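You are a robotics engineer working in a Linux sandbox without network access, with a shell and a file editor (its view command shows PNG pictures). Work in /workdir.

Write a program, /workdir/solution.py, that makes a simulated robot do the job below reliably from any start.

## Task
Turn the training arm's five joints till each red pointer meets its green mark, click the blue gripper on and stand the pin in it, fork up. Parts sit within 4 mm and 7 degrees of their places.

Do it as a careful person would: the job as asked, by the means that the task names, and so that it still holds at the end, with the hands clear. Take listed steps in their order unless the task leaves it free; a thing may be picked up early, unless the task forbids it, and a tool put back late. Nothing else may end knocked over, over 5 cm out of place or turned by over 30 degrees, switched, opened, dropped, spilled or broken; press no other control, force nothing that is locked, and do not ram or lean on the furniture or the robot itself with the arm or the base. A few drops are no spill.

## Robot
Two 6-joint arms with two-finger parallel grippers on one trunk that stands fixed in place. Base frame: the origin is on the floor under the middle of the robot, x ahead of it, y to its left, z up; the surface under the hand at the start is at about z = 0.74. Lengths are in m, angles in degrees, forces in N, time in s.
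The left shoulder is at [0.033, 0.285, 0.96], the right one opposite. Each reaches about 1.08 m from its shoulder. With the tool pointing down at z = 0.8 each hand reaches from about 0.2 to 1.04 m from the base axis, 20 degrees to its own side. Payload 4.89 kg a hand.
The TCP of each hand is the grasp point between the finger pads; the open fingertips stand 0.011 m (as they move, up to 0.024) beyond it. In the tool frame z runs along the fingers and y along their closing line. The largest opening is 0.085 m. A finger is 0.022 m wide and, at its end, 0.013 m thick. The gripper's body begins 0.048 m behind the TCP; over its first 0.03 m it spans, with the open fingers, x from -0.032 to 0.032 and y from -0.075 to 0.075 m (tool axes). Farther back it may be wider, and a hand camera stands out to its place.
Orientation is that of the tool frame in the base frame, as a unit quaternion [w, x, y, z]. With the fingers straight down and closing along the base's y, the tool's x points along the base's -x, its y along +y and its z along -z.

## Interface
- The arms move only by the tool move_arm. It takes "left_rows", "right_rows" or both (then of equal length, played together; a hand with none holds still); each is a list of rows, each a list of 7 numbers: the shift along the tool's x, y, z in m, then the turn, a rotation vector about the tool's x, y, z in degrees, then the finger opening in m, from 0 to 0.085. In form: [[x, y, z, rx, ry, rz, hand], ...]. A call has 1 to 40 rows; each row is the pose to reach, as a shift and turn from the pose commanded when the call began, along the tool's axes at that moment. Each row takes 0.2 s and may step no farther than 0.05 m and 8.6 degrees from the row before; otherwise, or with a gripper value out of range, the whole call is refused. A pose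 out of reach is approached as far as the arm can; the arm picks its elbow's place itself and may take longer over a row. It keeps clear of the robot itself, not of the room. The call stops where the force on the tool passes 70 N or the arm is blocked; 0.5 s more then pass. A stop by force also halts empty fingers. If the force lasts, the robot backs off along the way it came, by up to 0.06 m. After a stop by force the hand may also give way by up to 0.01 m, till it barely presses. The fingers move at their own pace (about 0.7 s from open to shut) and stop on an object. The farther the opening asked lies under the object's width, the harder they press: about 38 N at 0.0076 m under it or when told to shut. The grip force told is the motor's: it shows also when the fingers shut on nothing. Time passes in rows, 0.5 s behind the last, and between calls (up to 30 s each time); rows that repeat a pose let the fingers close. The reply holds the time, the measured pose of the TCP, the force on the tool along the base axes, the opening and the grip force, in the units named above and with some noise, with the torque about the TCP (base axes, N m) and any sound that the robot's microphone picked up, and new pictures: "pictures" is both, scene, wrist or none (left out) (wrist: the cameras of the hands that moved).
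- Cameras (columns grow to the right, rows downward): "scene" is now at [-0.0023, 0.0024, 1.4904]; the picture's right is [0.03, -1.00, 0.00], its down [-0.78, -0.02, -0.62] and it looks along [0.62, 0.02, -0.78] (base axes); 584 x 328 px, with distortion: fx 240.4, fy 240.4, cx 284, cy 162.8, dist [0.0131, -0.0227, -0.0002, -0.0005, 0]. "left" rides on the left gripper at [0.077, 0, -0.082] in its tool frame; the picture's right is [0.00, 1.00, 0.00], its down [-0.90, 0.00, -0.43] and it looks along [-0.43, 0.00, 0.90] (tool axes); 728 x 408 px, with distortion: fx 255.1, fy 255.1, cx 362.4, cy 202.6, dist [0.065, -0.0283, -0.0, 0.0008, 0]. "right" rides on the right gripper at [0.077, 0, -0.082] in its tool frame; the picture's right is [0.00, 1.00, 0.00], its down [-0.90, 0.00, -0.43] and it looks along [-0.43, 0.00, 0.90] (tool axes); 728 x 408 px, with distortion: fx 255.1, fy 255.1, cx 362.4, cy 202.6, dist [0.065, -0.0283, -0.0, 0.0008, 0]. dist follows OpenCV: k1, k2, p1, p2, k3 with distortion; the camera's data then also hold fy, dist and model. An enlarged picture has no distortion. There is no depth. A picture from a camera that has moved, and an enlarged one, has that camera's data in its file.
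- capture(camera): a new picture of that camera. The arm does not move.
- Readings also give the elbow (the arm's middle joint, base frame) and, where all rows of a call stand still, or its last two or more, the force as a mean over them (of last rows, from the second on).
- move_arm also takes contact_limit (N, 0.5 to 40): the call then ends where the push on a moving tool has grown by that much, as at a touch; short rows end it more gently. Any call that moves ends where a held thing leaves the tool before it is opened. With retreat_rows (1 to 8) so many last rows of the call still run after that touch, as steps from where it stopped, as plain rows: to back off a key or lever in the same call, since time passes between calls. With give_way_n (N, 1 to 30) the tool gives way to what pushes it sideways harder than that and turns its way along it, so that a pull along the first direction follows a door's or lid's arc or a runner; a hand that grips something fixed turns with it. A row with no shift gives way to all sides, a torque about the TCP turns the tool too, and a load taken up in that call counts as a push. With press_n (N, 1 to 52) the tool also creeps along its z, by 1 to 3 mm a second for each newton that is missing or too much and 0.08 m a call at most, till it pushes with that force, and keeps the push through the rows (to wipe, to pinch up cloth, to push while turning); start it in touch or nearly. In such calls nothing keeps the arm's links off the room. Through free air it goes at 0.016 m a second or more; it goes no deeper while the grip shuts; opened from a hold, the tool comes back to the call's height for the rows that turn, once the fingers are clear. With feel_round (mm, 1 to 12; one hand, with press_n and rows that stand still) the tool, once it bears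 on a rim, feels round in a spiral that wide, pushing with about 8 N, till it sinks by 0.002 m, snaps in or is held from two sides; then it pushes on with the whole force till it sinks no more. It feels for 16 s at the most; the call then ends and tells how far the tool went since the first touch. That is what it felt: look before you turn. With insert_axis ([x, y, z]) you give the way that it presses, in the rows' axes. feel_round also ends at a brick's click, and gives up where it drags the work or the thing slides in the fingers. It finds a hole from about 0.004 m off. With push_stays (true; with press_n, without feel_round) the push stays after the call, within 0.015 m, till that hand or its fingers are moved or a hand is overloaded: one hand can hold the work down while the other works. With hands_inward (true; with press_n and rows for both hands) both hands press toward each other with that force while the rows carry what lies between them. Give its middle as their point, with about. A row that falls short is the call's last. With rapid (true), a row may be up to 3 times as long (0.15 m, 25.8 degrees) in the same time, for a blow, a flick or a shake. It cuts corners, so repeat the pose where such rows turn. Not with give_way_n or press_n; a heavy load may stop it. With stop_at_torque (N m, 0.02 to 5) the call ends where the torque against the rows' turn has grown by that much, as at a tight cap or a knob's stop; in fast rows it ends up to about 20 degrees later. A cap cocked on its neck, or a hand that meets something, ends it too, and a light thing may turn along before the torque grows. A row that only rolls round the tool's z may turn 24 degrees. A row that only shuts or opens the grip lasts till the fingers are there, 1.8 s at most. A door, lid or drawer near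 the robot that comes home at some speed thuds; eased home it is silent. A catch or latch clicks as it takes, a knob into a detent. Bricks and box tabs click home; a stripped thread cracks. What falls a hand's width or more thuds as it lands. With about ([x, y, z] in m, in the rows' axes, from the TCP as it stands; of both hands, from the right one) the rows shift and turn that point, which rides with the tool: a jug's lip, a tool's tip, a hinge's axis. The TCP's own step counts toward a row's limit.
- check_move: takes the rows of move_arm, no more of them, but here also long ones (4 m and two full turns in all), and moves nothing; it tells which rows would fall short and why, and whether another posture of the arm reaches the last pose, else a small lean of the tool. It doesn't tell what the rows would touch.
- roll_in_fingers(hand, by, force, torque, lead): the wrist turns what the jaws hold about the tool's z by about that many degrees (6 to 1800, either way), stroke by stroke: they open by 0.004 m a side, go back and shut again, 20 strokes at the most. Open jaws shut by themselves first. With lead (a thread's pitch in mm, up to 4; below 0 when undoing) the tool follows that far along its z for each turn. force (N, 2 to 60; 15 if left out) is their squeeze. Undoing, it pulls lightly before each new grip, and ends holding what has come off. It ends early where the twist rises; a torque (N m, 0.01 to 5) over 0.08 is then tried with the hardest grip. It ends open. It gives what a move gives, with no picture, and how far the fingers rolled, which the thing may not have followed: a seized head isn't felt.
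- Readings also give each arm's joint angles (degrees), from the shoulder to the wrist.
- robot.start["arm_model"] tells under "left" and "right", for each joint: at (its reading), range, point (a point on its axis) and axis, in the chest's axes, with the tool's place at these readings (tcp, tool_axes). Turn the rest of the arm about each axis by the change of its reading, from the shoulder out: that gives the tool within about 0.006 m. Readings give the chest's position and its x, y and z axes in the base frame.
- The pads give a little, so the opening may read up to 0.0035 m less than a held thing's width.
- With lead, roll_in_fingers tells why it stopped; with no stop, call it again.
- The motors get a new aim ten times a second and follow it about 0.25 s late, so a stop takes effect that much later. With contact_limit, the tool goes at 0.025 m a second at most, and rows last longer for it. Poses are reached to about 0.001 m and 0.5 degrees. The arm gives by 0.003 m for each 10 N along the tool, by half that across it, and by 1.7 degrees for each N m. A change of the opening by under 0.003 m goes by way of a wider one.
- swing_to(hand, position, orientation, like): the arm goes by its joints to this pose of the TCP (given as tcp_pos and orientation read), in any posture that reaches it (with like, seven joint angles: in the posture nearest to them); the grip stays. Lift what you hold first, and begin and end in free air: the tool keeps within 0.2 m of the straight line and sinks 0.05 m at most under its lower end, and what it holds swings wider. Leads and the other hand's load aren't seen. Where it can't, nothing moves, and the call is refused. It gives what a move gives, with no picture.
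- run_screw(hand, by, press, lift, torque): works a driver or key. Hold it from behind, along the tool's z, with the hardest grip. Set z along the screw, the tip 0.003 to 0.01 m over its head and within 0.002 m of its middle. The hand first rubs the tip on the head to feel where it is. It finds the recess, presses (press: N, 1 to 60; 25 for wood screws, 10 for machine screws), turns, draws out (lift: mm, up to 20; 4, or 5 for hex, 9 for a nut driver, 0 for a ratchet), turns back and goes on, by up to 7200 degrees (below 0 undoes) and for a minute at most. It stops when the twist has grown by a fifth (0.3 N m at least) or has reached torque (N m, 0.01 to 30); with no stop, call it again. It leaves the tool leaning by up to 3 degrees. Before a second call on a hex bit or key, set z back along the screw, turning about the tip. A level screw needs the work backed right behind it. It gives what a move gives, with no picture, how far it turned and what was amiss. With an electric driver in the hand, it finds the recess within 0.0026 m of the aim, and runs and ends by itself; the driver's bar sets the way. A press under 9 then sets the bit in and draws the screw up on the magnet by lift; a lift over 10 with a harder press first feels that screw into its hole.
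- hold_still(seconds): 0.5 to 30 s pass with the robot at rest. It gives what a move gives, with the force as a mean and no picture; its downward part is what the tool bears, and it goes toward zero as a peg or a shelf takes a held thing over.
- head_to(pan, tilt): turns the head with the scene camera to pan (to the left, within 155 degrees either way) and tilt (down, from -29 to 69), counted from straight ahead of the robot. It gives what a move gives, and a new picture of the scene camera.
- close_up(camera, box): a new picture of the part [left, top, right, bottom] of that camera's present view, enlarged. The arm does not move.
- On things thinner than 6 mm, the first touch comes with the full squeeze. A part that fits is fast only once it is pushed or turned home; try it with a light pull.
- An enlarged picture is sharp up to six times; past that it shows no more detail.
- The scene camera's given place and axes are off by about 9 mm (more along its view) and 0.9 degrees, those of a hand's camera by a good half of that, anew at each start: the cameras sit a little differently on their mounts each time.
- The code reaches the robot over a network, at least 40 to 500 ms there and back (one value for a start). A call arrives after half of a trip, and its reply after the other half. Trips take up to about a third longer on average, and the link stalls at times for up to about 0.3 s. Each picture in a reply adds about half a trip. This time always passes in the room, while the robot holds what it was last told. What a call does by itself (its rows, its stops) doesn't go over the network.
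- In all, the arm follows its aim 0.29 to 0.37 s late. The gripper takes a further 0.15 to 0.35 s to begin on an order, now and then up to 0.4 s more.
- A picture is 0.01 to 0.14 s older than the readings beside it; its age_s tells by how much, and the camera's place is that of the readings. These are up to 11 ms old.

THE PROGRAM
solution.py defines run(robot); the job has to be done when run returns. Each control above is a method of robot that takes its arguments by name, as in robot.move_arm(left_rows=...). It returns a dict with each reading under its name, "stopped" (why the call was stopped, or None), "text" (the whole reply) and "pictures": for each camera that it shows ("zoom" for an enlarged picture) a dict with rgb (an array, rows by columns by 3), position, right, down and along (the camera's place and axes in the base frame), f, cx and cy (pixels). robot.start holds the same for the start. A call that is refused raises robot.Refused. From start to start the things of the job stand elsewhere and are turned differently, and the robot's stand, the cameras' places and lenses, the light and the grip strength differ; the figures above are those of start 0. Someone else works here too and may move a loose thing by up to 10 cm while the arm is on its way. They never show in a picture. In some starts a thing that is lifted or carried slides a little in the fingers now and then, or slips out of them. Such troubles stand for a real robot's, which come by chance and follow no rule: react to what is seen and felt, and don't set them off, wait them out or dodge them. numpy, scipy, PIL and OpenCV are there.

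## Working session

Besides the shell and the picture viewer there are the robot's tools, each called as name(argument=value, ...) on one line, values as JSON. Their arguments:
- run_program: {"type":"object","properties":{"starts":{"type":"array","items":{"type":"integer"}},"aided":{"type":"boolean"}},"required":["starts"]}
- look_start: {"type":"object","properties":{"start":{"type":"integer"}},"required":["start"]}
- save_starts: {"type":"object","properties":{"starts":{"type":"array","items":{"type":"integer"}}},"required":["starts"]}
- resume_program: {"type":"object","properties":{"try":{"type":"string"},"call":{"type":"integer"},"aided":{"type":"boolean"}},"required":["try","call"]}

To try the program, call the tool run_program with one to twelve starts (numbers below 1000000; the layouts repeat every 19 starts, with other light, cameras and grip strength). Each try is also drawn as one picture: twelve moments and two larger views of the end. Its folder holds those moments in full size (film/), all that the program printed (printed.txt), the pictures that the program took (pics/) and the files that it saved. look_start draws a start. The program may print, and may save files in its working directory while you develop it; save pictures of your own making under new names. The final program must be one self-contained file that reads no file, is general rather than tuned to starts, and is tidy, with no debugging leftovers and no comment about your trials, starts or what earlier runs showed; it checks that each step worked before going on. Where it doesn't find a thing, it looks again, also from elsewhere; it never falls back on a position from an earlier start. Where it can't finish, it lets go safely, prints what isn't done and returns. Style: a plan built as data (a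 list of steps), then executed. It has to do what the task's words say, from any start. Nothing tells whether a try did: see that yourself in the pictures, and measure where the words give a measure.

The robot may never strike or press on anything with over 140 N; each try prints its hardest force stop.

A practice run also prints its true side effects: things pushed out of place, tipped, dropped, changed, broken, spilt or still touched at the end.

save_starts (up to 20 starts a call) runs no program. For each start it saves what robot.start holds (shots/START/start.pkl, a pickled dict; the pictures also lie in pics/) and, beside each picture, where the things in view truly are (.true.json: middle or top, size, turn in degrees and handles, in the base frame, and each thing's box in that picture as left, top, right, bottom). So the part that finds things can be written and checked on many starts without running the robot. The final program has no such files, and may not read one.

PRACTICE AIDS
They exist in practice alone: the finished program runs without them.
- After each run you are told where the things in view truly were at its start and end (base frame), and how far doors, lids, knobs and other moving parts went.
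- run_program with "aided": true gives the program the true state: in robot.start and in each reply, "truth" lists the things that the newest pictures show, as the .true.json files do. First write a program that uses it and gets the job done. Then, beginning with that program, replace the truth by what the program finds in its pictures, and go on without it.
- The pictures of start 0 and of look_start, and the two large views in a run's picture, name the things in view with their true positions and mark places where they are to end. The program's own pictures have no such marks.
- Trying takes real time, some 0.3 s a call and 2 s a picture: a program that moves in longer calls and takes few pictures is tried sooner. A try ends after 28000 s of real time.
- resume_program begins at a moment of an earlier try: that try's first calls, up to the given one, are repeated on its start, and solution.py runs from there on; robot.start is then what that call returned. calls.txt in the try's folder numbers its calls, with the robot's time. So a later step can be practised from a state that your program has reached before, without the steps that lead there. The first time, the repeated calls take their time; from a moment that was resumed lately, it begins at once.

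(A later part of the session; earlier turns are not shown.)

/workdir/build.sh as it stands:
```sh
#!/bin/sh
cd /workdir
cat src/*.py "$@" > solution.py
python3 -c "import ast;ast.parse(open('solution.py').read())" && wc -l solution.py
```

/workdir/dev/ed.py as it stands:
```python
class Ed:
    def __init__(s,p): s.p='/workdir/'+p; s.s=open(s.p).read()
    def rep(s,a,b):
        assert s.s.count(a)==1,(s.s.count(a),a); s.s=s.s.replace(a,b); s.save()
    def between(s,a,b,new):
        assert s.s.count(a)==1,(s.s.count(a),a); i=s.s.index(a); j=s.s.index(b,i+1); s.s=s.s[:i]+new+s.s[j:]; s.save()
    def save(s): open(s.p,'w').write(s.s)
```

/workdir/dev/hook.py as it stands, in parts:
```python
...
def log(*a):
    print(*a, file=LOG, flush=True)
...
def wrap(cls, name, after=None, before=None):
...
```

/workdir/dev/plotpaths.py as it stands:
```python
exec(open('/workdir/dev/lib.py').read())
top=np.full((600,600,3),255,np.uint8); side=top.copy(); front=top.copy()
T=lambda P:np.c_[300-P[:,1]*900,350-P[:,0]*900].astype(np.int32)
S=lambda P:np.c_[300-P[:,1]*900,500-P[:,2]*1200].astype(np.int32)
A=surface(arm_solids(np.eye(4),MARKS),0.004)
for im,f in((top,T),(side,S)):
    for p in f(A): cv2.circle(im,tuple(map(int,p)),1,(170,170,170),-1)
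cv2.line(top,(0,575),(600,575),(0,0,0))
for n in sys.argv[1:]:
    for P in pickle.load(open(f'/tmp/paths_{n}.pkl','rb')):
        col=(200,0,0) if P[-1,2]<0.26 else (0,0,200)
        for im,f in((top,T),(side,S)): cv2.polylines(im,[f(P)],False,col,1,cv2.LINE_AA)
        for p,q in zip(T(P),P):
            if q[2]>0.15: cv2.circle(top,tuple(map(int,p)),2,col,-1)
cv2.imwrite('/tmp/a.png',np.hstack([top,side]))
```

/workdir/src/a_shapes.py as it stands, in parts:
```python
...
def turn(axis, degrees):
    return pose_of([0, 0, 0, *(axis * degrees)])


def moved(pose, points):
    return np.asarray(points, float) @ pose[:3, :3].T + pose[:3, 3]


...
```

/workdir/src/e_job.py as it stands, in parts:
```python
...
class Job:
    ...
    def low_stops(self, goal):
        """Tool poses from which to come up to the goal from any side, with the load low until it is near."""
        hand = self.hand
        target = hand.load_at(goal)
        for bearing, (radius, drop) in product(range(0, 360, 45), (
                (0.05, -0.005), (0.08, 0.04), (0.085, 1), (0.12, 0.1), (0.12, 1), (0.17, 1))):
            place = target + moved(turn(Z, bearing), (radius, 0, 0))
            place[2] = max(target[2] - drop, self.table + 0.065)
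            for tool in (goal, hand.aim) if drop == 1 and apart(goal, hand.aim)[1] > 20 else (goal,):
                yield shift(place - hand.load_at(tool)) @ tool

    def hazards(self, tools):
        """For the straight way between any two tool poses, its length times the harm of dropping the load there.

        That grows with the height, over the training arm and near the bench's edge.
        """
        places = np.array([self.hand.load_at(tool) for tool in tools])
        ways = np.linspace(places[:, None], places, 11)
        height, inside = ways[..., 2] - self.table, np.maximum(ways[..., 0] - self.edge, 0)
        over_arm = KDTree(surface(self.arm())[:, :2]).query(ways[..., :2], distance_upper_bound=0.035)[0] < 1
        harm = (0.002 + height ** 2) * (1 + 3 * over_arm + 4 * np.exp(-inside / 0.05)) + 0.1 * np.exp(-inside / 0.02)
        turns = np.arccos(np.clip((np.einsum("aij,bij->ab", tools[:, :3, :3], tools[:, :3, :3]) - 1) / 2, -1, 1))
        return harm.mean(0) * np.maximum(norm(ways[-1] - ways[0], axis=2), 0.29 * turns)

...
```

View /tmp/a.png

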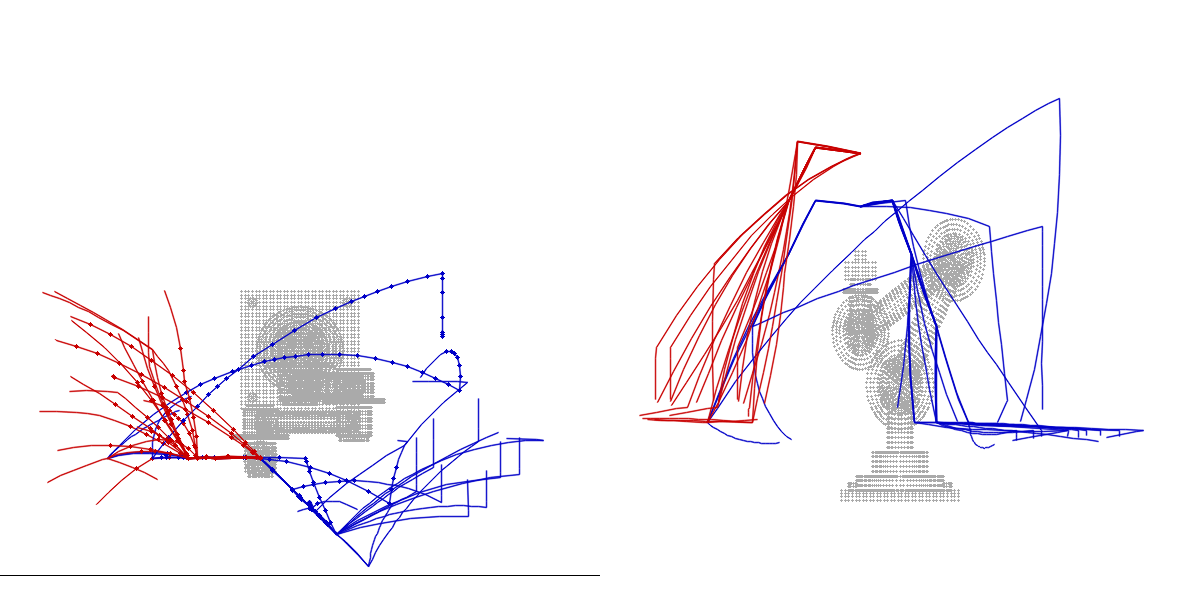

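```bash
cd /workdir && export OMP_NUM_THREADS=1 && python3 - <<'EOF'
exec(open('/workdir/dev/ed.py').read())
e=Ed('src/e_job.py')
e.rep('''            place = target + moved(turn(Z, bearing), (radius, 0, 0))
            place[2] = max(target[2] - drop, self.table + 0.065)
''','''            place = np.maximum(target + moved(turn(Z, bearing), (radius, 0, -drop)),
                               (self.edge + 0.05, -1, self.table + 0.065))
''')
e.rep(''' + 4 * np.exp(-inside / 0.05)) + 0.1 * np.exp(-inside / 0.02)''',''' + 4 * np.exp(-inside / 0.05))''')
EOF
./build.sh && time (for i in 5 7 10 12 11 3; do echo $i; done | timeout 560 xargs -P 2 -n 1 python3 dev/dry.py | cut -c1-260) && python3 dev/plotpaths.py 5 7 10 12 11 3; cat dev/hook.py
```

```text
1780 solution.py
7 True r7/24 r30/24 r30/24 r30/34 r30/34 r0/21 r15/25 [39 rows, 10 high, z0.25 x-0.20] >15| r0/18 [20 rows, 11 high, z0.29 x-0.15] >0| rows 911 20s
5 True r7/24 r30/24 r30/24 r30/34 r30/34 r0/21 r30/42 [50 rows, 37 high, z0.33 x-0.12] >30| l0/18 [19 rows, 10 high, z0.30 x-0.14] >0| rows 987 37s
10 True r7/24 r30/24 r30/24 r30/34 r30/34 r0/21 r0/25 [43 rows, 36 high, z0.25 x-0.12] >0| r0/18 [14 rows, 11 high, z0.29 x-0.12] >0| rows 879 31s
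12 True r7/24 r30/24 r30/24 r30/34 r30/34 r0/21 r0/25 [52 rows, 10 high, z0.25 x-0.20] >0| l0/18 [16 rows, 13 high, z0.30 x-0.12] >0| rows 956 21s
11 True r7/24 r30/24 r30/24 r30/34 r30/34 r0/21 r0/25 [44 rows, 10 high, z0.25 x-0.20] >0| r0/18 [15 rows, 12 high, z0.29 x-0.12] >0| rows 899 22s
3 True r7/24 r30/24 r30/24 r30/34 r30/34 r0/21 r15/42 [32 rows, 9 high, z0.25 x-0.20] >15| l0/18 [14 rows, 11 high, z0.30 x-0.12] >0| rows 923 19s


# ======================= dev logging
import pickle, time
np.set_printoptions(precision=2, suppress=True, linewidth=200)
LOG = open('log.txt', 'w')
KEEP = []
def log(*a):
    print(*a, file=LOG, flush=True)
def keep(tag, view, solids, others=()):
    im = view.rgb[..., ::-1].copy()
    for p in view.edges(solids + unlined(others), 0.0015).pixel:
        cv2.circle(im, tuple(int(round(v * 16)) for v in p), 10, (0, 255, 255), -1, cv2.LINE_AA, 4)
    if view.rgb.shape[1] > 600: im = cv2.rotate(im, cv2.ROTATE_180)
    cv2.putText(im, tag, (3, 14), 0, 0.5, (0, 0, 255), 1)
    cv2.imwrite(f'ov_{len(KEEP):03d}.jpg', im); KEEP.append(tag)
    return len(KEEP) - 1
def wrap(cls, name, after=None, before=None):
    f = getattr(cls, name) if cls else globals()[name]
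    def g(*a, **k):
        if before: before(*a, **k)
        r = f(*a, **k)
        if after: after(r, *a, **k)
        return r
    g.__name__ = name
    setattr(cls, name, g) if cls else globals().__setitem__(name, g)
def v6(p):
    v = vector_of(p); return np.r_[v[:3] * 1000, v[3:]]
TRUE = {}
NOW = [0]; LAST = ['']
def seen(r, hand, reply):
    NOW[0] = reply.get('t', NOW[0])
    for k in reply.get('truth') or []: TRUE[k['name']] = k
    if reply.get('stopped'): log('   STOPPED', reply['stopped'][:150], hand.force)
    LAST[0] = reply['text']
    if 'heard:' in reply['text'] and 'snap' in reply['text'] or 'pop' in reply['text'] or 'thud' in reply['text']:
        log('   heard', [l for l in reply['text'].splitlines() if l.startswith('heard')])
wrap(Hand, 'note', seen)
wrap(Hand, 'follow', lambda r, h, poses, **k: r or log('   SHORT', h.name, len(poses), v6(poses[-1]), v6(h.pose), h.joints, LAST[0][:400].replace('\n', ' | ')))
wrap(Job, 'recover', None, lambda j: log('   RECOVER', j.setbacks))
wrap(Job, 'calibrate', lambda r, j: log('calibrated', j.hand.name, v6(j.base), j.angles, j.hand.mount * [1000, 1000, 1000, 1, 1, 1]))
wrap(Job, 'read_arm', lambda r, j: log('angles', j.angles, 'offset %.1f' % (j.offset(j.angles) * 1000), 'support', np.array([j.link_support(j.views, k, j.angles) or 0 for k in range(6)]), len(j.views) // 2, keep('arm', j.views[-2], j.arm()), keep('arm', j.views[-1], j.arm())))
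wrap(Job, 'felt_angles', lambda r, j, *a: log('   felt', r, 'F', j.hand.force))
wrap(Job, 'close_in', lambda r, j, tool, w: log('grip', j.hand.name, 'tilt %.0f' % tilt_of(tool), 'w', w, j.hand.width, 'F', j.hand.force - r, j.hand.joints.round()))
wrap(None, 'best_match', lambda r, view, solids, poses, span, others=(), **k: log('match', len(solids), len(poses), None if r[0] is None else v6(r[0]), '%.2f' % r[1], None if r[0] is None else keep('match', view, placed(solids, r[0]), others)))
_look = Job.look_at_load
def look(j, *a):
    h = j.hand; held = h.load[1]; views = []
    f = h.view
    h.view = lambda *b: views.append(f(*b)) or views[-1]
    try:
        return _look(j, *a)
    finally:
        del h.view
        if h.load and views:
            P = placed(h.load[0].solids, h.pose @ h.load[1])
            pickle.dump(plain(dict(view=views[-1], tool=h.pose, held=held, part=h.load[0], width=h.width, others=j.arm())), open(f'held_{len(KEEP):03d}.pkl', 'wb'))
            log('sight held', v6(inv(held) @ h.load[1]), 'support %.2f' % support(P, views[-1:], j.arm()), 'w', h.width, keep('sight', views[-1], P + j.arm()))
Job.look_at_load = look
SEAT = []
wrap(Job, 'sight', lambda r, j, seat: (log('      seat', (r[:3, 3] - seat[:3, 3]) * 1000), SEAT.__setitem__(slice(None), [r])))
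def loaded(r, j):
    if SEAT and j.hand.load:
        log('   at', v6(inv(SEAT[0]) @ j.hand.pose @ j.hand.load[1])[:3].round(1), 'F', j.hand.force, *j.hand.sounds)
wrap(Job, 'check_load', loaded)
wrap(Job, 'let_go', lambda *a: SEAT.clear())
wrap(Job, 'near_seat', lambda r, j, part, views, *a: r is not None and log('near seat', part.name, v6(inv(j.flange() @ part.seat) @ r)))
def found(r, j, part):
    t = TRUE.get({'pin': 'sample clevis pin'}.get(part.name, part.name), {})
    log('FOUND', part.name, (part.middle(r) * 1000).round(1), 'axis', r[:3, 2], 'true', t.get('centre'), 't', NOW[0])
wrap(Job, 'find', found)
wrap(Job, 'set_aside', lambda *a: log('SET ASIDE'))
wrap(Job, 'look_again', lambda r, j, part, *a: log('again', (part.middle(r) * 1000).round(1), 'axis', r[:3, 2]))
wrap(None, 'changes_since', lambda r, *a: log('changes', r[:5, :2].round(2).tolist()))
_print = print
def print(*a, **k):
    _print(*a, **k)
    if not k: _print('PRINT', *a, file=LOG, flush=True)

# ---- state snapshots for resuming
CALLS = [0]
class Counting:
    def __init__(s, robot): s._r = robot; s.start = robot.start; s.Refused = robot.Refused
    def __getattr__(s, name):
        f = getattr(s._r, name)
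        def g(**k):
            CALLS[0] += 1
            r = f(**k)
            if name == 'check_move' and 'fall short' in r['text'] and VERBOSE: log('   check', r['text'][:330].replace('\n', ' '))
            return r
        return g
VERBOSE = False
PARTS = {p.name: p for p in (GRIPPER, PIN)}
def plain(v):
    if isinstance(v, Part): return ('#part', v.name)
    if isinstance(v, Solid): return ('#solid', tuple(v))
    if isinstance(v, View): return ('#view', dict(jpg=cv2.imencode('.png', v.rgb)[1], f=v.focal, c=v.centre + .5, pose=v.pose))
    if isinstance(v, (list, tuple)): return type(v)(plain(x) for x in v)
    if isinstance(v, dict): return {k: (np.zeros(x.shape[:2], np.uint8) if k == 'rgb' else plain(x)) for k, x in v.items()}
    return v
def unplain(v):
    if isinstance(v, tuple) and len(v) == 2 and isinstance(v[0], str) and v[0] == '#view':
        d = v[1]; P = d['pose']
        return View(dict(rgb=cv2.imdecode(d['jpg'], 1), f=d['f'], cx=d['c'][0], cy=d['c'][1], position=P[:3, 3], right=P[:3, 0], down=P[:3, 1], along=P[:3, 2]), np.zeros(6))
    if isinstance(v, tuple) and len(v) == 2 and isinstance(v[0], str) and v[0][0] == '#': return PARTS[v[1]] if v[0] == '#part' else Solid(*v[1])
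    if isinstance(v, (list, tuple)): return type(v)(unplain(x) for x in v)
    if isinstance(v, dict): return {k: unplain(x) for k, x in v.items()}
    return v
COUNT = [0]
def snapshot(j, words):
    f = lambda o: plain({k: ([] if k == 'views' else v) for k, v in o.__dict__.items() if k not in ('robot', 'head', 'hands', 'hand')})
    COUNT[0] += 1
    log('==', COUNT[0], words, 't', NOW[0], 'cpu', round(time.process_time()), 'call', CALLS[0])
    pickle.dump(dict(job=f(j), head=f(j.head), hands=[f(h) for h in j.hands], hand=j.hands.index(j.hand), calls=CALLS[0], done=list(DONE)),
                open(f'state_{COUNT[0]}.pkl', 'wb'))
DONE = set()
def logged(step):
    def action(j, *a):
        snapshot(j, step.words); getattr(j, step.action.__name__)(*a)
        if not step.check: DONE.add(step.words)
    return step._replace(action=action)
PLAN = [logged(s) for s in PLAN]
def restore(robot, s):
    def make(cls, d):
        o = cls.__new__(cls); o.__dict__.update(unplain(d)); o.robot = robot; return o
    j = make(Job, s['job']); j.head = make(Head, s['head']); j.hands = [make(Hand, h) for h in s['hands']]; j.hand = j.hands[s['hand']]
    CALLS[0] = s['calls']; DONE.update(s['done'])
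    return j
STATE = None
EXPERIMENT = None
_run = run
def run(robot):
    robot = Counting(robot)
    if STATE is None: return _run(robot)
    import base64, zlib
    s = pickle.loads(zlib.decompress(base64.b64decode(STATE))); j = restore(robot, s)
    if EXPERIMENT and EXPERIMENT(j, robot): return
    print('left', [step.words for step in execute([step for step in PLAN if step.words not in DONE], j)])
real	1m19.114s
user	2m31.915s
sys	0m0.474s
```

View /tmp/a.png

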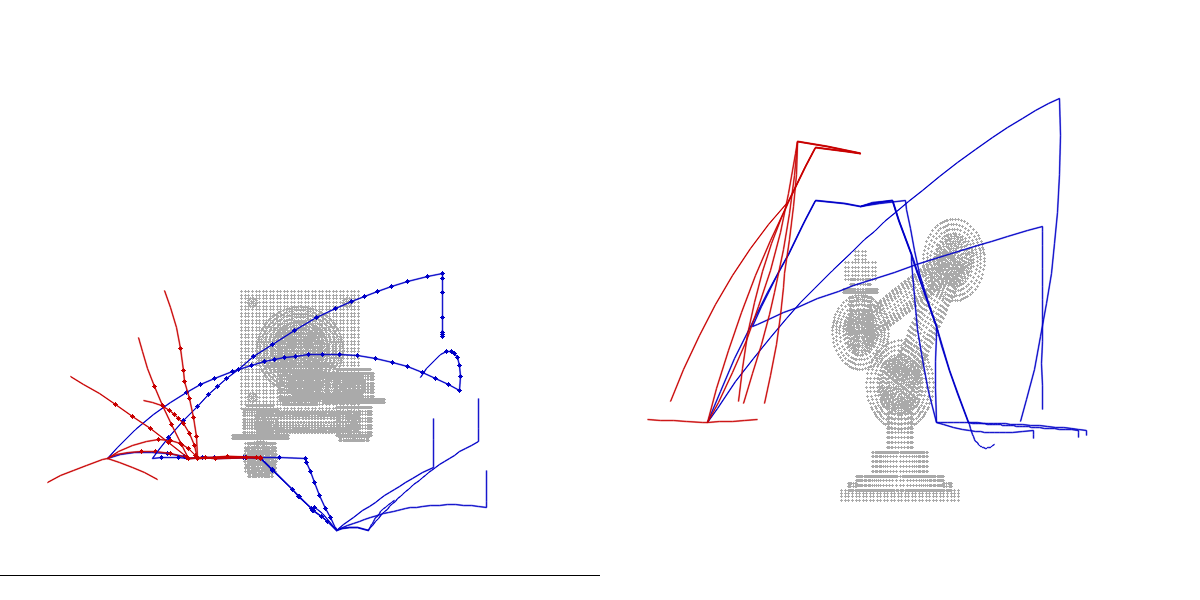

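```bash
cd /workdir && python3 - <<'EOF'
exec(open('/workdir/dev/ed.py').read())
e=Ed('dev/hook.py')
e.rep("wrap(Job, 'set_aside',","wrap(Job, 'note_surroundings', lambda r, j: log('edge %.3f' % (j.edge - j.base[0, 3]), len(j.walls)))\nwrap(Job, 'set_aside',")
EOF
./build.sh dev/hook.py
```

```text
1919 solution.py
```

run_program(starts=[58,61,62,64,67,68,69,70,72,73,74,75], aided=false)

```text
start 58: the program ran to its end; ended at 603 s after 323 calls; force stops 0; side effects: none; picture: runs/030_start58/film.png
truly, at the start (base frame, m): sample clevis pin middle [0.485, 0.246, 0.778], turned -77.0 degrees; blue gripper middle [0.489, 0.071, 0.759], turned -29.0 degrees; training arm upper link middle [0.547, -0.009, 0.888], turned to 60.0 degrees (shut 60.0, open 0.0); training arm turret middle [0.554, -0.059, 0.807], turned to -45.0 degrees (shut -45.0, open 0.0); training arm wrist middle [0.59, 0.146, 0.875], turned to 120.0 degrees (shut 120.0, open 0.0); training arm forearm middle [0.577, 0.078, 0.908], turned to -60.0 degrees (shut -60.0, open 0.0); training arm flange middle [0.617, 0.171, 0.854], turned to 90.0 degrees (shut 90.0, open 0.0); black pin block middle [0.485, 0.246, 0.749], turned -101.0 degrees; leaflet middle [0.75, -0.324, 0.873], turned -100.0 degrees; gold cover disc middle [0.425, 0.65, 0.744], turned -90.0 degrees
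truly, at the end (base frame, m): sample clevis pin middle [0.435, -0.016, 0.992], turned -85.0 degrees; blue gripper middle [0.435, -0.016, 0.954], turned 90.0 degrees; gold cover disc middle [0.425, 0.65, 0.744], turned -90.0 degrees
truly, parts that move: training arm upper link turns from 60 (shut) to 0 (open) degrees: 60 at the start, -0.2 to 60.2 on the way, -0 at the end; training arm turret turns from -45 (shut) to 0 (open) degrees: -45 at the start, -45 to 1.1 on the way, 0.1 at the end; training arm wrist turns from 120 (shut) to 0 (open) degrees: 120 at the start, -0.3 to 120.2 on the way, -0.3 at the end; training arm forearm turns from -60 (shut) to 0 (open) degrees: -60 at the start, -60 to 0.9 on the way, 0.9 at the end; training arm flange turns from 90 (shut) to 0 (open) degrees: 90 at the start, -0 to 90.6 on the way, 0.1 at the end
While trying to stand the pin in the gripper: the pin slid in the fingers.
Done: the pointers are on their marks, the gripper is on and the pin stands in it.

start 61: the program ran to its end; ended at 630 s after 334 calls; force stops 0; side effects: none; picture: runs/030_start61/film.png
truly, at the start (base frame, m): sample clevis pin middle [0.845, 0.104, 0.778], turned -48.0 degrees; blue gripper middle [0.718, -0.394, 0.759], turned 9.0 degrees; training arm wrist middle [0.84, 0.046, 0.875], turned to 120.0 degrees (shut 120.0, open 0.0); training arm forearm middle [0.827, -0.022, 0.908], turned to -60.0 degrees (shut -60.0, open 0.0); training arm flange middle [0.867, 0.071, 0.854], turned to 90.0 degrees (shut 90.0, open 0.0); training arm upper link middle [0.797, -0.109, 0.888], turned to 60.0 degrees (shut 60.0, open 0.0); black pin block middle [0.845, 0.104, 0.749], turned -72.0 degrees; training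 arm turret middle [0.804, -0.159, 0.807], turned to -45.0 degrees (shut -45.0, open 0.0)
truly, at the end (base frame, m): sample clevis pin middle [0.685, -0.115, 0.992], turned -89.0 degrees; blue gripper middle [0.685, -0.115, 0.955], turned -90.0 degrees
truly, parts that move: training arm wrist turns from 120 (shut) to 0 (open) degrees: 120 at the start, -0.4 to 120.2 on the way, -0 at the end; training arm forearm turns from -60 (shut) to 0 (open) degrees: -60 at the start, -60.1 to 0.5 on the way, 0.5 at the end; training arm flange turns from 90 (shut) to 0 (open) degrees: 90 at the start, -0 to 90.4 on the way, -0 at the end; training arm upper link turns from 60 (shut) to 0 (open) degrees: 60 at the start, 0 to 60.2 on the way, 0 at the end; training arm turret turns from -45 (shut) to 0 (open) degrees: -45 at the start, -45 to 1 on the way, -0.2 at the end
Done: the pointers are on their marks, the gripper is on and the pin stands in it.

start 62: the program ran to its end; ended at 650 s after 394 calls; force stops 0; side effects: none; picture: runs/030_start62/film.png
truly, at the start (base frame, m): sample clevis pin middle [0.303, 0.033, 0.778], turned -40.0 degrees; blue gripper middle [0.412, -0.237, 0.759], turned -4.0 degrees; training arm flange middle [0.517, 0.121, 0.854], turned to 90.0 degrees (shut 90.0, open 0.0); training arm wrist middle [0.49, 0.096, 0.875], turned to 120.0 degrees (shut 120.0, open 0.0); training arm forearm middle [0.477, 0.028, 0.908], turned to -60.0 degrees (shut -60.0, open 0.0); leaflet middle [0.642, -0.393, 0.873], turned -103.0 degrees; training arm upper link middle [0.447, -0.059, 0.888], turned to 60.0 degrees (shut 60.0, open 0.0); training arm turret middle [0.454, -0.109, 0.807], turned to -45.0 degrees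 (shut -45.0, open 0.0); black pin block middle [0.303, 0.033, 0.749], turned -64.0 degrees
truly, at the end (base frame, m): sample clevis pin middle [0.335, -0.067, 0.992], turned 90.0 degrees; blue gripper middle [0.335, -0.067, 0.955], turned 90.0 degrees
truly, parts that move: training arm flange turns from 90 (shut) to 0 (open) degrees: 90 at the start, -0.1 to 90.4 on the way, 0.1 at the end; training arm wrist turns from 120 (shut) to 0 (open) degrees: 120 at the start, -0.4 to 120.2 on the way, -0.3 at the end; training arm forearm turns from -60 (shut) to 0 (open) degrees: -60 at the start, -60 to 0.6 on the way, 0.6 at the end; training arm upper link turns from 60 (shut) to 0 (open) degrees: 60 at the start, -0.6 to 60.1 on the way, -0.3 at the end; training arm turret turns from -45 (shut) to 0 (open) degrees: -45 at the start, -45 to 1.4 on the way, -0.1 at the end
Done: the pointers are on their marks, the gripper is on and the pin stands in it.

start 64: the program ran to its end; ended at 539 s after 344 calls; force stops 0; side effects: none; picture: runs/030_start64/film.png
truly, at the start (base frame, m): sample clevis pin middle [0.35, 0.236, 0.778], turned -93.0 degrees; blue gripper middle [0.339, -0.167, 0.759], turned 23.0 degrees; training arm flange middle [0.567, 0.171, 0.854], turned to 90.0 degrees (shut 90.0, open 0.0); training arm wrist middle [0.54, 0.146, 0.875], turned to 120.0 degrees (shut 120.0, open 0.0); leaflet middle [0.66, -0.25, 0.873], turned -100.0 degrees; training arm forearm middle [0.527, 0.078, 0.908], turned to -60.0 degrees (shut -60.0, open 0.0); training arm upper link middle [0.497, -0.009, 0.888], turned to 60.0 degrees (shut 60.0, open 0.0); training arm turret middle [0.504, -0.059, 0.807], turned to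 -45.0 degrees (shut -45.0, open 0.0); black pin block middle [0.35, 0.236, 0.749], turned -117.0 degrees
truly, at the end (base frame, m): sample clevis pin middle [0.385, -0.017, 0.992], turned -91.0 degrees; blue gripper middle [0.385, -0.017, 0.955], turned -90.0 degrees
truly, parts that move: training arm flange turns from 90 (shut) to 0 (open) degrees: 90 at the start, -0.3 to 90.1 on the way, 0.1 at the end; training arm wrist turns from 120 (shut) to 0 (open) degrees: 120 at the start, -0.1 to 120.2 on the way, -0.1 at the end; training arm forearm turns from -60 (shut) to 0 (open) degrees: -60 at the start, -60 to 0.5 on the way, 0.5 at the end; training arm upper link turns from 60 (shut) to 0 (open) degrees: 60 at the start, -0.7 to 60 on the way, -0.2 at the end; training arm turret turns from -45 (shut) to 0 (open) degrees: -45 at the start, -45.1 to 1 on the way, 0.1 at the end
Done: the pointers are on their marks, the gripper is on and the pin stands in it.

start 67: the program ran to its end; ended at 561 s after 360 calls; force stops 0; side effects: none; picture: runs/030_start67/film.png
truly, at the start (base frame, m): sample clevis pin middle [0.527, 0.072, 0.778], turned -50.0 degrees; blue gripper middle [0.521, -0.268, 0.759], turned 174.0 degrees; training arm forearm middle [0.527, 0.028, 0.908], turned to -60.0 degrees (shut -60.0, open 0.0); training arm wrist middle [0.54, 0.096, 0.875], turned to 120.0 degrees (shut 120.0, open 0.0); training arm flange middle [0.567, 0.122, 0.854], turned to 90.0 degrees (shut 90.0, open 0.0); training arm upper link middle [0.497, -0.059, 0.888], turned to 60.0 degrees (shut 60.0, open 0.0); leaflet middle [0.747, -0.275, 0.873], turned -90.0 degrees; black pin block middle [0.527, 0.072, 0.749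], turned -74.0 degrees; training arm turret middle [0.504, -0.109, 0.807], turned to -45.0 degrees (shut -45.0, open 0.0)
truly, at the end (base frame, m): sample clevis pin middle [0.384, -0.068, 0.992], turned -89.0 degrees; blue gripper middle [0.385, -0.068, 0.955], turned -90.0 degrees; gold cover disc middle [0.375, 0.6, 0.744], turned -90.0 degrees
truly, parts that move: training arm forearm turns from -60 (shut) to 0 (open) degrees: -60 at the start, -60 to 0.5 on the way, 0.5 at the end; training arm wrist turns from 120 (shut) to 0 (open) degrees: 120 at the start, -0.4 to 120.2 on the way, -0.4 at the end; training arm flange turns from 90 (shut) to 0 (open) degrees: 90 at the start, -0.8 to 90.1 on the way, -0 at the end; training arm upper link turns from 60 (shut) to 0 (open) degrees: 60 at the start, -0.6 to 60.2 on the way, -0.3 at the end; training arm turret turns from -45 (shut) to 0 (open) degrees: -45 at the start, -45.2 to 1.3 on the way, 0.5 at the end
Done: the pointers are on their marks, the gripper is on and the pin stands in it.

start 68: the program ran to its end; ended at 737 s after 417 calls; force stops 0; side effects: none; picture: runs/030_start68/film.png
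truly, at the start (base frame, m): sample clevis pin middle [0.479, 0.203, 0.778], turned -67.0 degrees; blue gripper middle [0.4, -0.267, 0.759], turned 147.0 degrees; training arm forearm middle [0.527, 0.078, 0.908], turned to -60.0 degrees (shut -60.0, open 0.0); training arm wrist middle [0.54, 0.146, 0.875], turned to 120.0 degrees (shut 120.0, open 0.0); training arm flange middle [0.567, 0.171, 0.854], turned to 90.0 degrees (shut 90.0, open 0.0); leaflet middle [0.682, -0.327, 0.873], turned -93.0 degrees; training arm upper link middle [0.497, -0.009, 0.888], turned to 60.0 degrees (shut 60.0, open 0.0); training arm turret middle [0.504, -0.059, 0.807], turned to -45.0 degrees (shut -45.0, open 0.0); black pin block middle [0.479, 0.203, 0.749], turned -91.0 degrees
truly, at the end (base frame, m): sample clevis pin middle [0.385, -0.017, 0.992], turned -88.0 degrees; blue gripper middle [0.385, -0.017, 0.955], turned -90.0 degrees; gold cover disc middle [0.375, 0.65, 0.744], turned -90.0 degrees
truly, parts that move: training arm forearm turns from -60 (shut) to 0 (open) degrees: -60 at the start, -60.1 to 0.6 on the way, 0.5 at the end; training arm wrist turns from 120 (shut) to 0 (open) degrees: 120 at the start, -0.4 to 120.2 on the way, -0.2 at the end; training arm flange turns from 90 (shut) to 0 (open) degrees: 90 at the start, -0.7 to 90.6 on the way, -0 at the end; training arm upper link turns from 60 (shut) to 0 (open) degrees: 60 at the start, -0.6 to 60.4 on the way, -0.1 at the end; training arm turret turns from -45 (shut) to 0 (open) degrees: -45 at the start, -45 to 1.2 on the way, 0.3 at the end
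Done: the pointers are on their marks, the gripper is on and the pin stands in it.

start 69: the program ran to its end; ended at 551 s after 368 calls; force stops 0; side effects: none; picture: runs/030_start69/film.png
truly, at the start (base frame, m): sample clevis pin middle [0.631, 0.044, 0.778], turned -80.0 degrees; blue gripper middle [0.523, -0.309, 0.759], turned 55.0 degrees; training arm flange middle [0.617, 0.121, 0.854], turned to 90.0 degrees (shut 90.0, open 0.0); training arm wrist middle [0.59, 0.096, 0.875], turned to 120.0 degrees (shut 120.0, open 0.0); training arm forearm middle [0.577, 0.028, 0.908], turned to -60.0 degrees (shut -60.0, open 0.0); training arm upper link middle [0.547, -0.059, 0.888], turned to 60.0 degrees (shut 60.0, open 0.0); black pin block middle [0.631, 0.044, 0.749], turned -104.0 degrees; leaflet middle [0.744, -0.271, 0.873], turned -107.0 degrees; training arm turret middle [0.554, -0.109, 0.807], turned to -45.0 degrees (shut -45.0, open 0.0)
truly, at the end (base frame, m): sample clevis pin middle [0.435, -0.066, 0.992], turned -87.0 degrees; blue gripper middle [0.435, -0.066, 0.955], turned -89.0 degrees; gold cover disc middle [0.425, 0.6, 0.744], turned -90.0 degrees
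truly, parts that move: training arm flange turns from 90 (shut) to 0 (open) degrees: 90 at the start, 0 to 91.1 on the way, 0.1 at the end; training arm wrist turns from 120 (shut) to 0 (open) degrees: 120 at the start, 0 to 120.1 on the way, 0.2 at the end; training arm forearm turns from -60 (shut) to 0 (open) degrees: -60 at the start, -60.2 to 0.6 on the way, 0.6 at the end; training arm upper link turns from 60 (shut) to 0 (open) degrees: 60 at the start, -0.3 to 60.1 on the way, -0 at the end; training arm turret turns from -45 (shut) to 0 (open) degrees: -45 at the start, -45 to 1.4 on the way, 0.3 at the end
While trying to click the blue gripper on: the blue gripper is no longer where it was.
Done: the pointers are on their marks, the gripper is on and the pin stands in it.

start 70: the program ran to its end; ended at 656 s after 371 calls; force stops 0; side effects: none; picture: runs/030_start70/film.png
truly, at the start (base frame, m): sample clevis pin middle [0.441, 0.218, 0.778], turned -53.0 degrees; blue gripper middle [0.454, -0.16, 0.759], turned -91.0 degrees; training arm upper link middle [0.547, -0.009, 0.888], turned to 60.0 degrees (shut 60.0, open 0.0); training arm turret middle [0.554, -0.059, 0.807], turned to -45.0 degrees (shut -45.0, open 0.0); training arm flange middle [0.617, 0.171, 0.854], turned to 90.0 degrees (shut 90.0, open 0.0); training arm wrist middle [0.59, 0.146, 0.875], turned to 120.0 degrees (shut 120.0, open 0.0); training arm forearm middle [0.577, 0.078, 0.908], turned to -60.0 degrees (shut -60.0, open 0.0); leaflet middle [0.769, -0.247, 0.873], turned -92.0 degrees; black pin block middle [0.441, 0.218, 0.749], turned -77.0 degrees
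truly, at the end (base frame, m): sample clevis pin middle [0.435, -0.016, 0.993], turned -92.0 degrees; blue gripper middle [0.435, -0.016, 0.956], turned 90.0 degrees; gold cover disc middle [0.425, 0.65, 0.744], turned -90.0 degrees
truly, parts that move: training arm upper link turns from 60 (shut) to 0 (open) degrees: 60 at the start, -0.4 to 60 on the way, -0.2 at the end; training arm turret turns from -45 (shut) to 0 (open) degrees: -45 at the start, -45.2 to 1.3 on the way, -0.2 at the end; training arm flange turns from 90 (shut) to 0 (open) degrees: 90 at the start, 0 to 90 on the way, 0.2 at the end; training arm wrist turns from 120 (shut) to 0 (open) degrees: 120 at the start, 0 to 120.2 on the way, 0 at the end; training arm forearm turns from -60 (shut) to 0 (open) degrees: -60 at the start, -60 to 0.5 on the way, 0.3 at the end
While trying to click the blue gripper on: the blue gripper is no longer where it was.
Done: the pointers are on their marks, the gripper is on and the pin stands in it.

start 72: the program ran to its end; ended at 551 s after 353 calls; force stops 0; side effects: none; picture: runs/030_start72/film.png
truly, at the start (base frame, m): sample clevis pin middle [0.469, 0.021, 0.778], turned -68.0 degrees; blue gripper middle [0.373, -0.151, 0.759], turned -69.0 degrees; training arm wrist middle [0.59, 0.046, 0.875], turned to 120.0 degrees (shut 120.0, open 0.0); training arm forearm middle [0.577, -0.022, 0.908], turned to -60.0 degrees (shut -60.0, open 0.0); training arm flange middle [0.617, 0.072, 0.854], turned to 90.0 degrees (shut 90.0, open 0.0); training arm upper link middle [0.547, -0.109, 0.888], turned to 60.0 degrees (shut 60.0, open 0.0); training arm turret middle [0.554, -0.159, 0.807], turned to -45.0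 degrees (shut -45.0, open 0.0); black pin block middle [0.469, 0.021, 0.749], turned -92.0 degrees; leaflet middle [0.796, -0.395, 0.873], turned -88.0 degrees
truly, at the end (base frame, m): sample clevis pin middle [0.434, -0.116, 0.992], turned -88.0 degrees; blue gripper middle [0.435, -0.117, 0.955], turned -90.0 degrees; gold cover disc middle [0.425, 0.55, 0.744], turned -90.0 degrees
truly, parts that move: training arm wrist turns from 120 (shut) to 0 (open) degrees: 120 at the start, -0.2 to 120.2 on the way, 0 at the end; training arm forearm turns from -60 (shut) to 0 (open) degrees: -60 at the start, -60.1 to 0.7 on the way, 0.7 at the end; training arm flange turns from 90 (shut) to 0 (open) degrees: 90 at the start, -0.6 to 90.5 on the way, -0 at the end; training arm upper link turns from 60 (shut) to 0 (open) degrees: 60 at the start, -0.3 to 60 on the way, -0.1 at the end; training arm turret turns from -45 (shut) to 0 (open) degrees: -45 at the start, -45 to 1.3 on the way, 0.4 at the end
Done: the pointers are on their marks, the gripper is on and the pin stands in it.

start 73: the program ran to its end; ended at 758 s after 381 calls; force stops 0; side effects: none; picture: runs/030_start73/film.png
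truly, at the start (base frame, m): sample clevis pin middle [0.566, 0.211, 0.778], turned -42.0 degrees; blue gripper middle [0.371, -0.135, 0.759], turned 110.0 degrees; leaflet middle [0.734, -0.219, 0.873], turned -111.0 degrees; training arm flange middle [0.617, 0.172, 0.854], turned to 90.0 degrees (shut 90.0, open 0.0); training arm wrist middle [0.59, 0.146, 0.875], turned to 120.0 degrees (shut 120.0, open 0.0); training arm forearm middle [0.577, 0.078, 0.908], turned to -60.0 degrees (shut -60.0, open 0.0); black pin block middle [0.566, 0.211, 0.749], turned -66.0 degrees; training arm turret middle [0.554, -0.059, 0.807], turned to -45.0 degrees (shut -45.0, open 0.0); training arm upper link middle [0.547, -0.009, 0.888], turned to 60.0 degrees (shut 60.0, open 0.0)
truly, at the end (base frame, m): sample clevis pin middle [0.435, -0.016, 0.993], turned -90.0 degrees; blue gripper middle [0.435, -0.016, 0.955], turned 90.0 degrees; gold cover disc middle [0.425, 0.65, 0.744], turned -90.0 degrees
truly, parts that move: training arm flange turns from 90 (shut) to 0 (open) degrees: 90 at the start, 0 to 90 on the way, -0 at the end; training arm wrist turns from 120 (shut) to 0 (open) degrees: 120 at the start, -0.2 to 120.2 on the way, -0.2 at the end; training arm forearm turns from -60 (shut) to 0 (open) degrees: -60 at the start, -60.1 to 0.9 on the way, 0.4 at the end; training arm turret turns from -45 (shut) to 0 (open) degrees: -45 at the start, -45 to 1.3 on the way, -0 at the end; training arm upper link turns from 60 (shut) to 0 (open) degrees: 60 at the start, -0.2 to 60.2 on the way, -0.1 at the end
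While trying to click the blue gripper on: the blue gripper slipped out of the fingers.
While trying to click the blue gripper on: the blue gripper slid in the fingers.
Done: the pointers are on their marks, the gripper is on and the pin stands in it.

start 74: the program ran to its end; ended at 535 s after 345 calls; force stops 0; side effects: none; picture: runs/030_start74/film.png
truly, at the start (base frame, m): sample clevis pin middle [0.572, 0.236, 0.778], turned -47.0 degrees; blue gripper middle [0.433, -0.283, 0.759], turned -52.0 degrees; training arm flange middle [0.567, 0.171, 0.854], turned to 90.0 degrees (shut 90.0, open 0.0); training arm wrist middle [0.54, 0.146, 0.875], turned to 120.0 degrees (shut 120.0, open 0.0); leaflet middle [0.643, -0.291, 0.873], turned -106.0 degrees; training arm forearm middle [0.527, 0.078, 0.908], turned to -60.0 degrees (shut -60.0, open 0.0); black pin block middle [0.572, 0.236, 0.749], turned -71.0 degrees; training arm upper link middle [0.497, -0.009, 0.888], turned to 60.0 degrees (shut 60.0, open 0.0); training arm turret middle [0.504, -0.059, 0.807], turned to -45.0 degrees (shut -45.0, open 0.0)
truly, at the end (base frame, m): sample clevis pin middle [0.385, -0.015, 0.992], turned -89.0 degrees; blue gripper middle [0.385, -0.016, 0.955], turned -89.0 degrees; gold cover disc middle [0.375, 0.65, 0.744], turned -90.0 degrees
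truly, parts that move: training arm flange turns from 90 (shut) to 0 (open) degrees: 90 at the start, 0.1 to 90.6 on the way, 0.1 at the end; training arm wrist turns from 120 (shut) to 0 (open) degrees: 120 at the start, -0.5 to 120.2 on the way, -0.1 at the end; training arm forearm turns from -60 (shut) to 0 (open) degrees: -60 at the start, -60 to 0.6 on the way, 0.6 at the end; training arm upper link turns from 60 (shut) to 0 (open) degrees: 60 at the start, 0 to 60 on the way, 0.1 at the end; training arm turret turns from -45 (shut) to 0 (open) degrees: -45 at the start, -45.2 to 1.1 on the way, -0.1 at the end
Done: the pointers are on their marks, the gripper is on and the pin stands in it.

start 75: the program ran to its end; ended at 635 s after 361 calls; force stops 0; side effects: none; picture: runs/030_start75/film.png
truly, at the start (base frame, m): sample clevis pin middle [0.508, 0.163, 0.778], turned -93.0 degrees; blue gripper middle [0.519, -0.226, 0.759], turned 125.0 degrees; training arm flange middle [0.617, 0.121, 0.854], turned to 90.0 degrees (shut 90.0, open 0.0); training arm wrist middle [0.59, 0.096, 0.875], turned to 120.0 degrees (shut 120.0, open 0.0); training arm forearm middle [0.577, 0.028, 0.908], turned to -60.0 degrees (shut -60.0, open 0.0); black pin block middle [0.508, 0.163, 0.749], turned -117.0 degrees; leaflet middle [0.804, -0.299, 0.873], turned -92.0 degrees; training arm upper link middle [0.547, -0.059, 0.888], turned to 60.0 degrees (shut 60.0, open 0.0); training arm turret middle [0.554, -0.109, 0.807], turned to -45.0 degrees (shut -45.0, open 0.0)
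truly, at the end (base frame, m): sample clevis pin middle [0.435, -0.065, 0.992], turned -91.0 degrees; blue gripper middle [0.435, -0.066, 0.955], turned 90.0 degrees; gold cover disc middle [0.425, 0.6, 0.744], turned -90.0 degrees
truly, parts that move: training arm flange turns from 90 (shut) to 0 (open) degrees: 90 at the start, 0 to 90.5 on the way, 0 at the end; training arm wrist turns from 120 (shut) to 0 (open) degrees: 120 at the start, -0.7 to 120.2 on the way, 0.1 at the end; training arm forearm turns from -60 (shut) to 0 (open) degrees: -60 at the start, -61.4 to 0.7 on the way, 0.7 at the end; training arm upper link turns from 60 (shut) to 0 (open) degrees: 60 at the start, -0.3 to 60.1 on the way, -0 at the end; training arm turret turns from -45 (shut) to 0 (open) degrees: -45 at the start, -45.1 to 0.9 on the way, 0 at the end
Done: the pointers are on their marks, the gripper is on and the pin stands in it.
```

View /workdir/runs/030_start73/film.png

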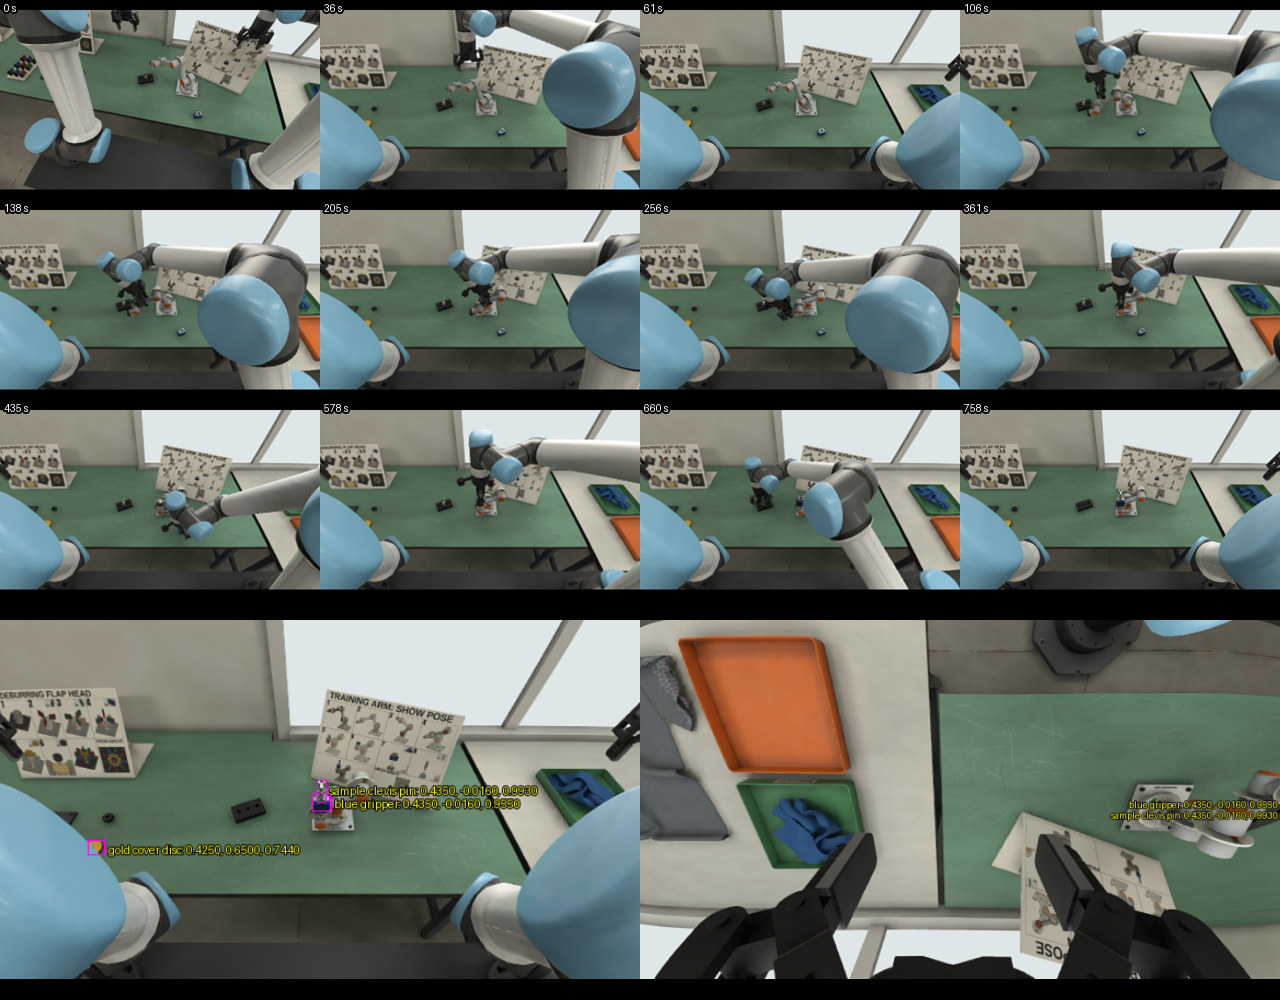

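```bash
cd /workdir && cp -r src dev/src_030 && for d in runs/030_*; do echo "$d $(grep '^edge' $d/log.txt | tr '\n' ' ') $(grep -c '^== ' $d/log.txt) steps; $(grep -E 'STOPPED|SHORT|heard' $d/log.txt | cut -c1-40 | tr '\n' ' ')"; done; echo; for s in 69 70; do grep -E '^(==|FOUND|again|PRINT|match)' runs/030_start$s/log.txt | sed -n '/click/,/stand the pin/p' | cut -c1-150 | head -22; echo; done; grep '^==' runs/030_start68/log.txt | cut -c1-90
```

```text
runs/030_start58 edge -0.265 4140 edge -0.264 4050  23 steps;    heard ['heard: snap'] 
runs/030_start61 edge -0.269 3940 edge -0.266 3960  21 steps;    heard ['heard: snap'] 
runs/030_start62 edge -0.240 4500 edge -0.260 4460  21 steps;    heard ['heard: snap'] 
runs/030_start64 edge -0.263 4010 edge -0.264 3940  21 steps;    heard ['heard: snap'] 
runs/030_start67 edge -0.264 4210 edge -0.264 4140  25 steps;    heard ['heard: snap'] 
runs/030_start68 edge -0.263 4030 edge -0.263 4030  27 steps;    heard ['heard: snap'] 
runs/030_start69 edge -0.264 3740 edge -0.265 4010  23 steps;    heard ['heard: snap'] 
runs/030_start70 edge -0.263 4030 edge -0.264 4010  25 steps;    heard ['heard: snap'] 
runs/030_start72 edge -0.263 4460 edge -0.265 4320  21 steps;    heard ['heard: snap'] 
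runs/030_start73 edge -0.264 4050 edge -0.264 3940  25 steps;    STOPPED stopped in row 33 (right hand    SHORT right 47 [ 435.24  -18.4   994.    heard ['heard: snap'] 
runs/030_start74 edge -0.264 4140 edge -0.263 4120  23 steps;    heard ['heard: snap'] 
runs/030_start75 edge -0.263 4050 edge -0.264 3960  23 steps;    heard ['heard: snap'] 

== 17 click the blue gripper on t 289.6 cpu 29 call 186
match 3 15 [630.38  45.32 739.36   0.     0.    76.22] 0.94 14
match 5 15 [ 525.12 -308.46  739.36    0.      0.     56.21] 0.80 15
FOUND blue gripper [ 525.1 -308.5  758. ] axis [0. 0. 1.] true None t 296.0
match 5 1 [ 521.88 -309.54  739.36    0.      0.     56.21] 0.00 16
match 5 15 [ 543.1  -304.27  739.36    0.      0.    -15.5 ] 0.01 17
PRINT While trying to click the blue gripper on: the blue gripper is no longer where it was.
== 18 read the joints t 310.2 cpu 33 call 202
== 19 click the blue gripper on t 319.7 cpu 36 call 208
match 3 15 [630.38  45.31 739.36   0.     0.    76.23] 0.93 20
match 5 15 [ 490.58 -368.79  739.36    0.      0.     54.59] 0.82 21
FOUND blue gripper [ 490.6 -368.8  758. ] axis [0. 0. 1.] true None t 326.3
match 5 1 [ 487.97 -367.75  739.36    0.      0.     53.56] 0.86 22
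match 5 15 [ 488.   -367.77  739.36    0.      0.     53.38] 0.87 23
again [ 488.  -367.8  758. ] axis [0. 0. 1.]
== 20 read the joints t 404.9 cpu 45 call 266
== 21 stand the pin in the gripper t 412.2 cpu 47 call 272

== 19 click the blue gripper on t 361.6 cpu 29 call 205
match 3 15 [562.37 -26.66 738.49   0.     0.     0.13] 0.32 16
match 3 15 [442.34 218.18 738.49   0.     0.   102.86] 0.92 17
match 5 15 [ 455.24 -160.24  738.49    0.      0.     88.93] 0.78 18
FOUND blue gripper [ 455.2 -160.2  757.1] axis [0. 0. 1.] true None t 369.3
match 5 1 [ 458.55 -160.64  738.49    0.      0.     88.93] 0.00 19
match 5 15 [ 468.83 -142.21  738.49    0.      0.    100.34] 0.12 20
PRINT While trying to click the blue gripper on: the blue gripper is no longer where it was.
== 20 read the joints t 402.7 cpu 37 call 230
== 21 click the blue gripper on t 413.1 cpu 39 call 236
match 3 15 [562.36 -26.65 738.49   0.     0.     0.13] 0.33 23
match 3 15 [442.34 218.18 738.49   0.     0.   102.86] 0.92 24
match 5 15 [ 515.8  -218.47  738.49    0.      0.     84.75] 0.75 25
FOUND blue gripper [ 515.8 -218.5  757.1] axis [0. 0. 1.] true None t 420.7
match 5 1 [ 515.4  -217.08  738.49    0.      0.     84.82] 0.92 26
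match 5 15 [ 515.4  -217.08  738.49    0.      0.     84.83] 0.92 27
again [ 515.4 -217.1  757.1] axis [0. 0. 1.]
== 22 read the joints t 519.8 cpu 53 call 294
== 23 stand the pin in the gripper t 528.0 cpu 55 call 300

== 1 take the hands out of view t 0.0 cpu 1 call 0
== 2 find the training arm t 7.3 cpu 1 call 2
== 3 measure the training arm t 7.3 cpu 7 call 6
== 4 get the blue gripper out of the arm's way t 54.4 cpu 12 call 30
== 5 turn the turret to its mark t 54.4 cpu 14 call 36
== 6 read the joints t 108.8 cpu 15 call 59
== 7 turn the shoulder to its mark t 117.5 cpu 16 call 65
== 8 read the joints t 161.2 cpu 17 call 87
== 9 turn the elbow to its mark t 170.1 cpu 19 call 93
== 10 read the joints t 216.3 cpu 20 call 116
== 11 turn the wrist to its mark t 224.4 cpu 21 call 122
== 12 read the joints t 261.7 cpu 23 call 140
== 13 turn the wrist to its mark t 270.7 cpu 24 call 146
== 14 read the joints t 303.9 cpu 25 call 162
== 15 turn the flange to its mark t 312.5 cpu 26 call 168
== 16 read the joints t 354.4 cpu 27 call 189
== 17 true the joints up t 362.4 cpu 28 call 195
== 18 read the joints t 391.6 cpu 29 call 213
== 19 true the joints up t 397.3 cpu 30 call 219
== 20 read the joints t 431.8 cpu 31 call 240
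== 21 true the joints up t 437.1 cpu 32 call 246
== 22 read the joints t 472.5 cpu 32 call 268
== 23 click the blue gripper on t 477.8 cpu 33 call 274
== 24 read the joints t 588.8 cpu 43 call 335
== 25 stand the pin in the gripper t 597.3 cpu 45 call 341
== 26 read the joints t 721.4 cpu 56 call 409
== 27 take the hands clear t 727.3 cpu 59 call 415
```

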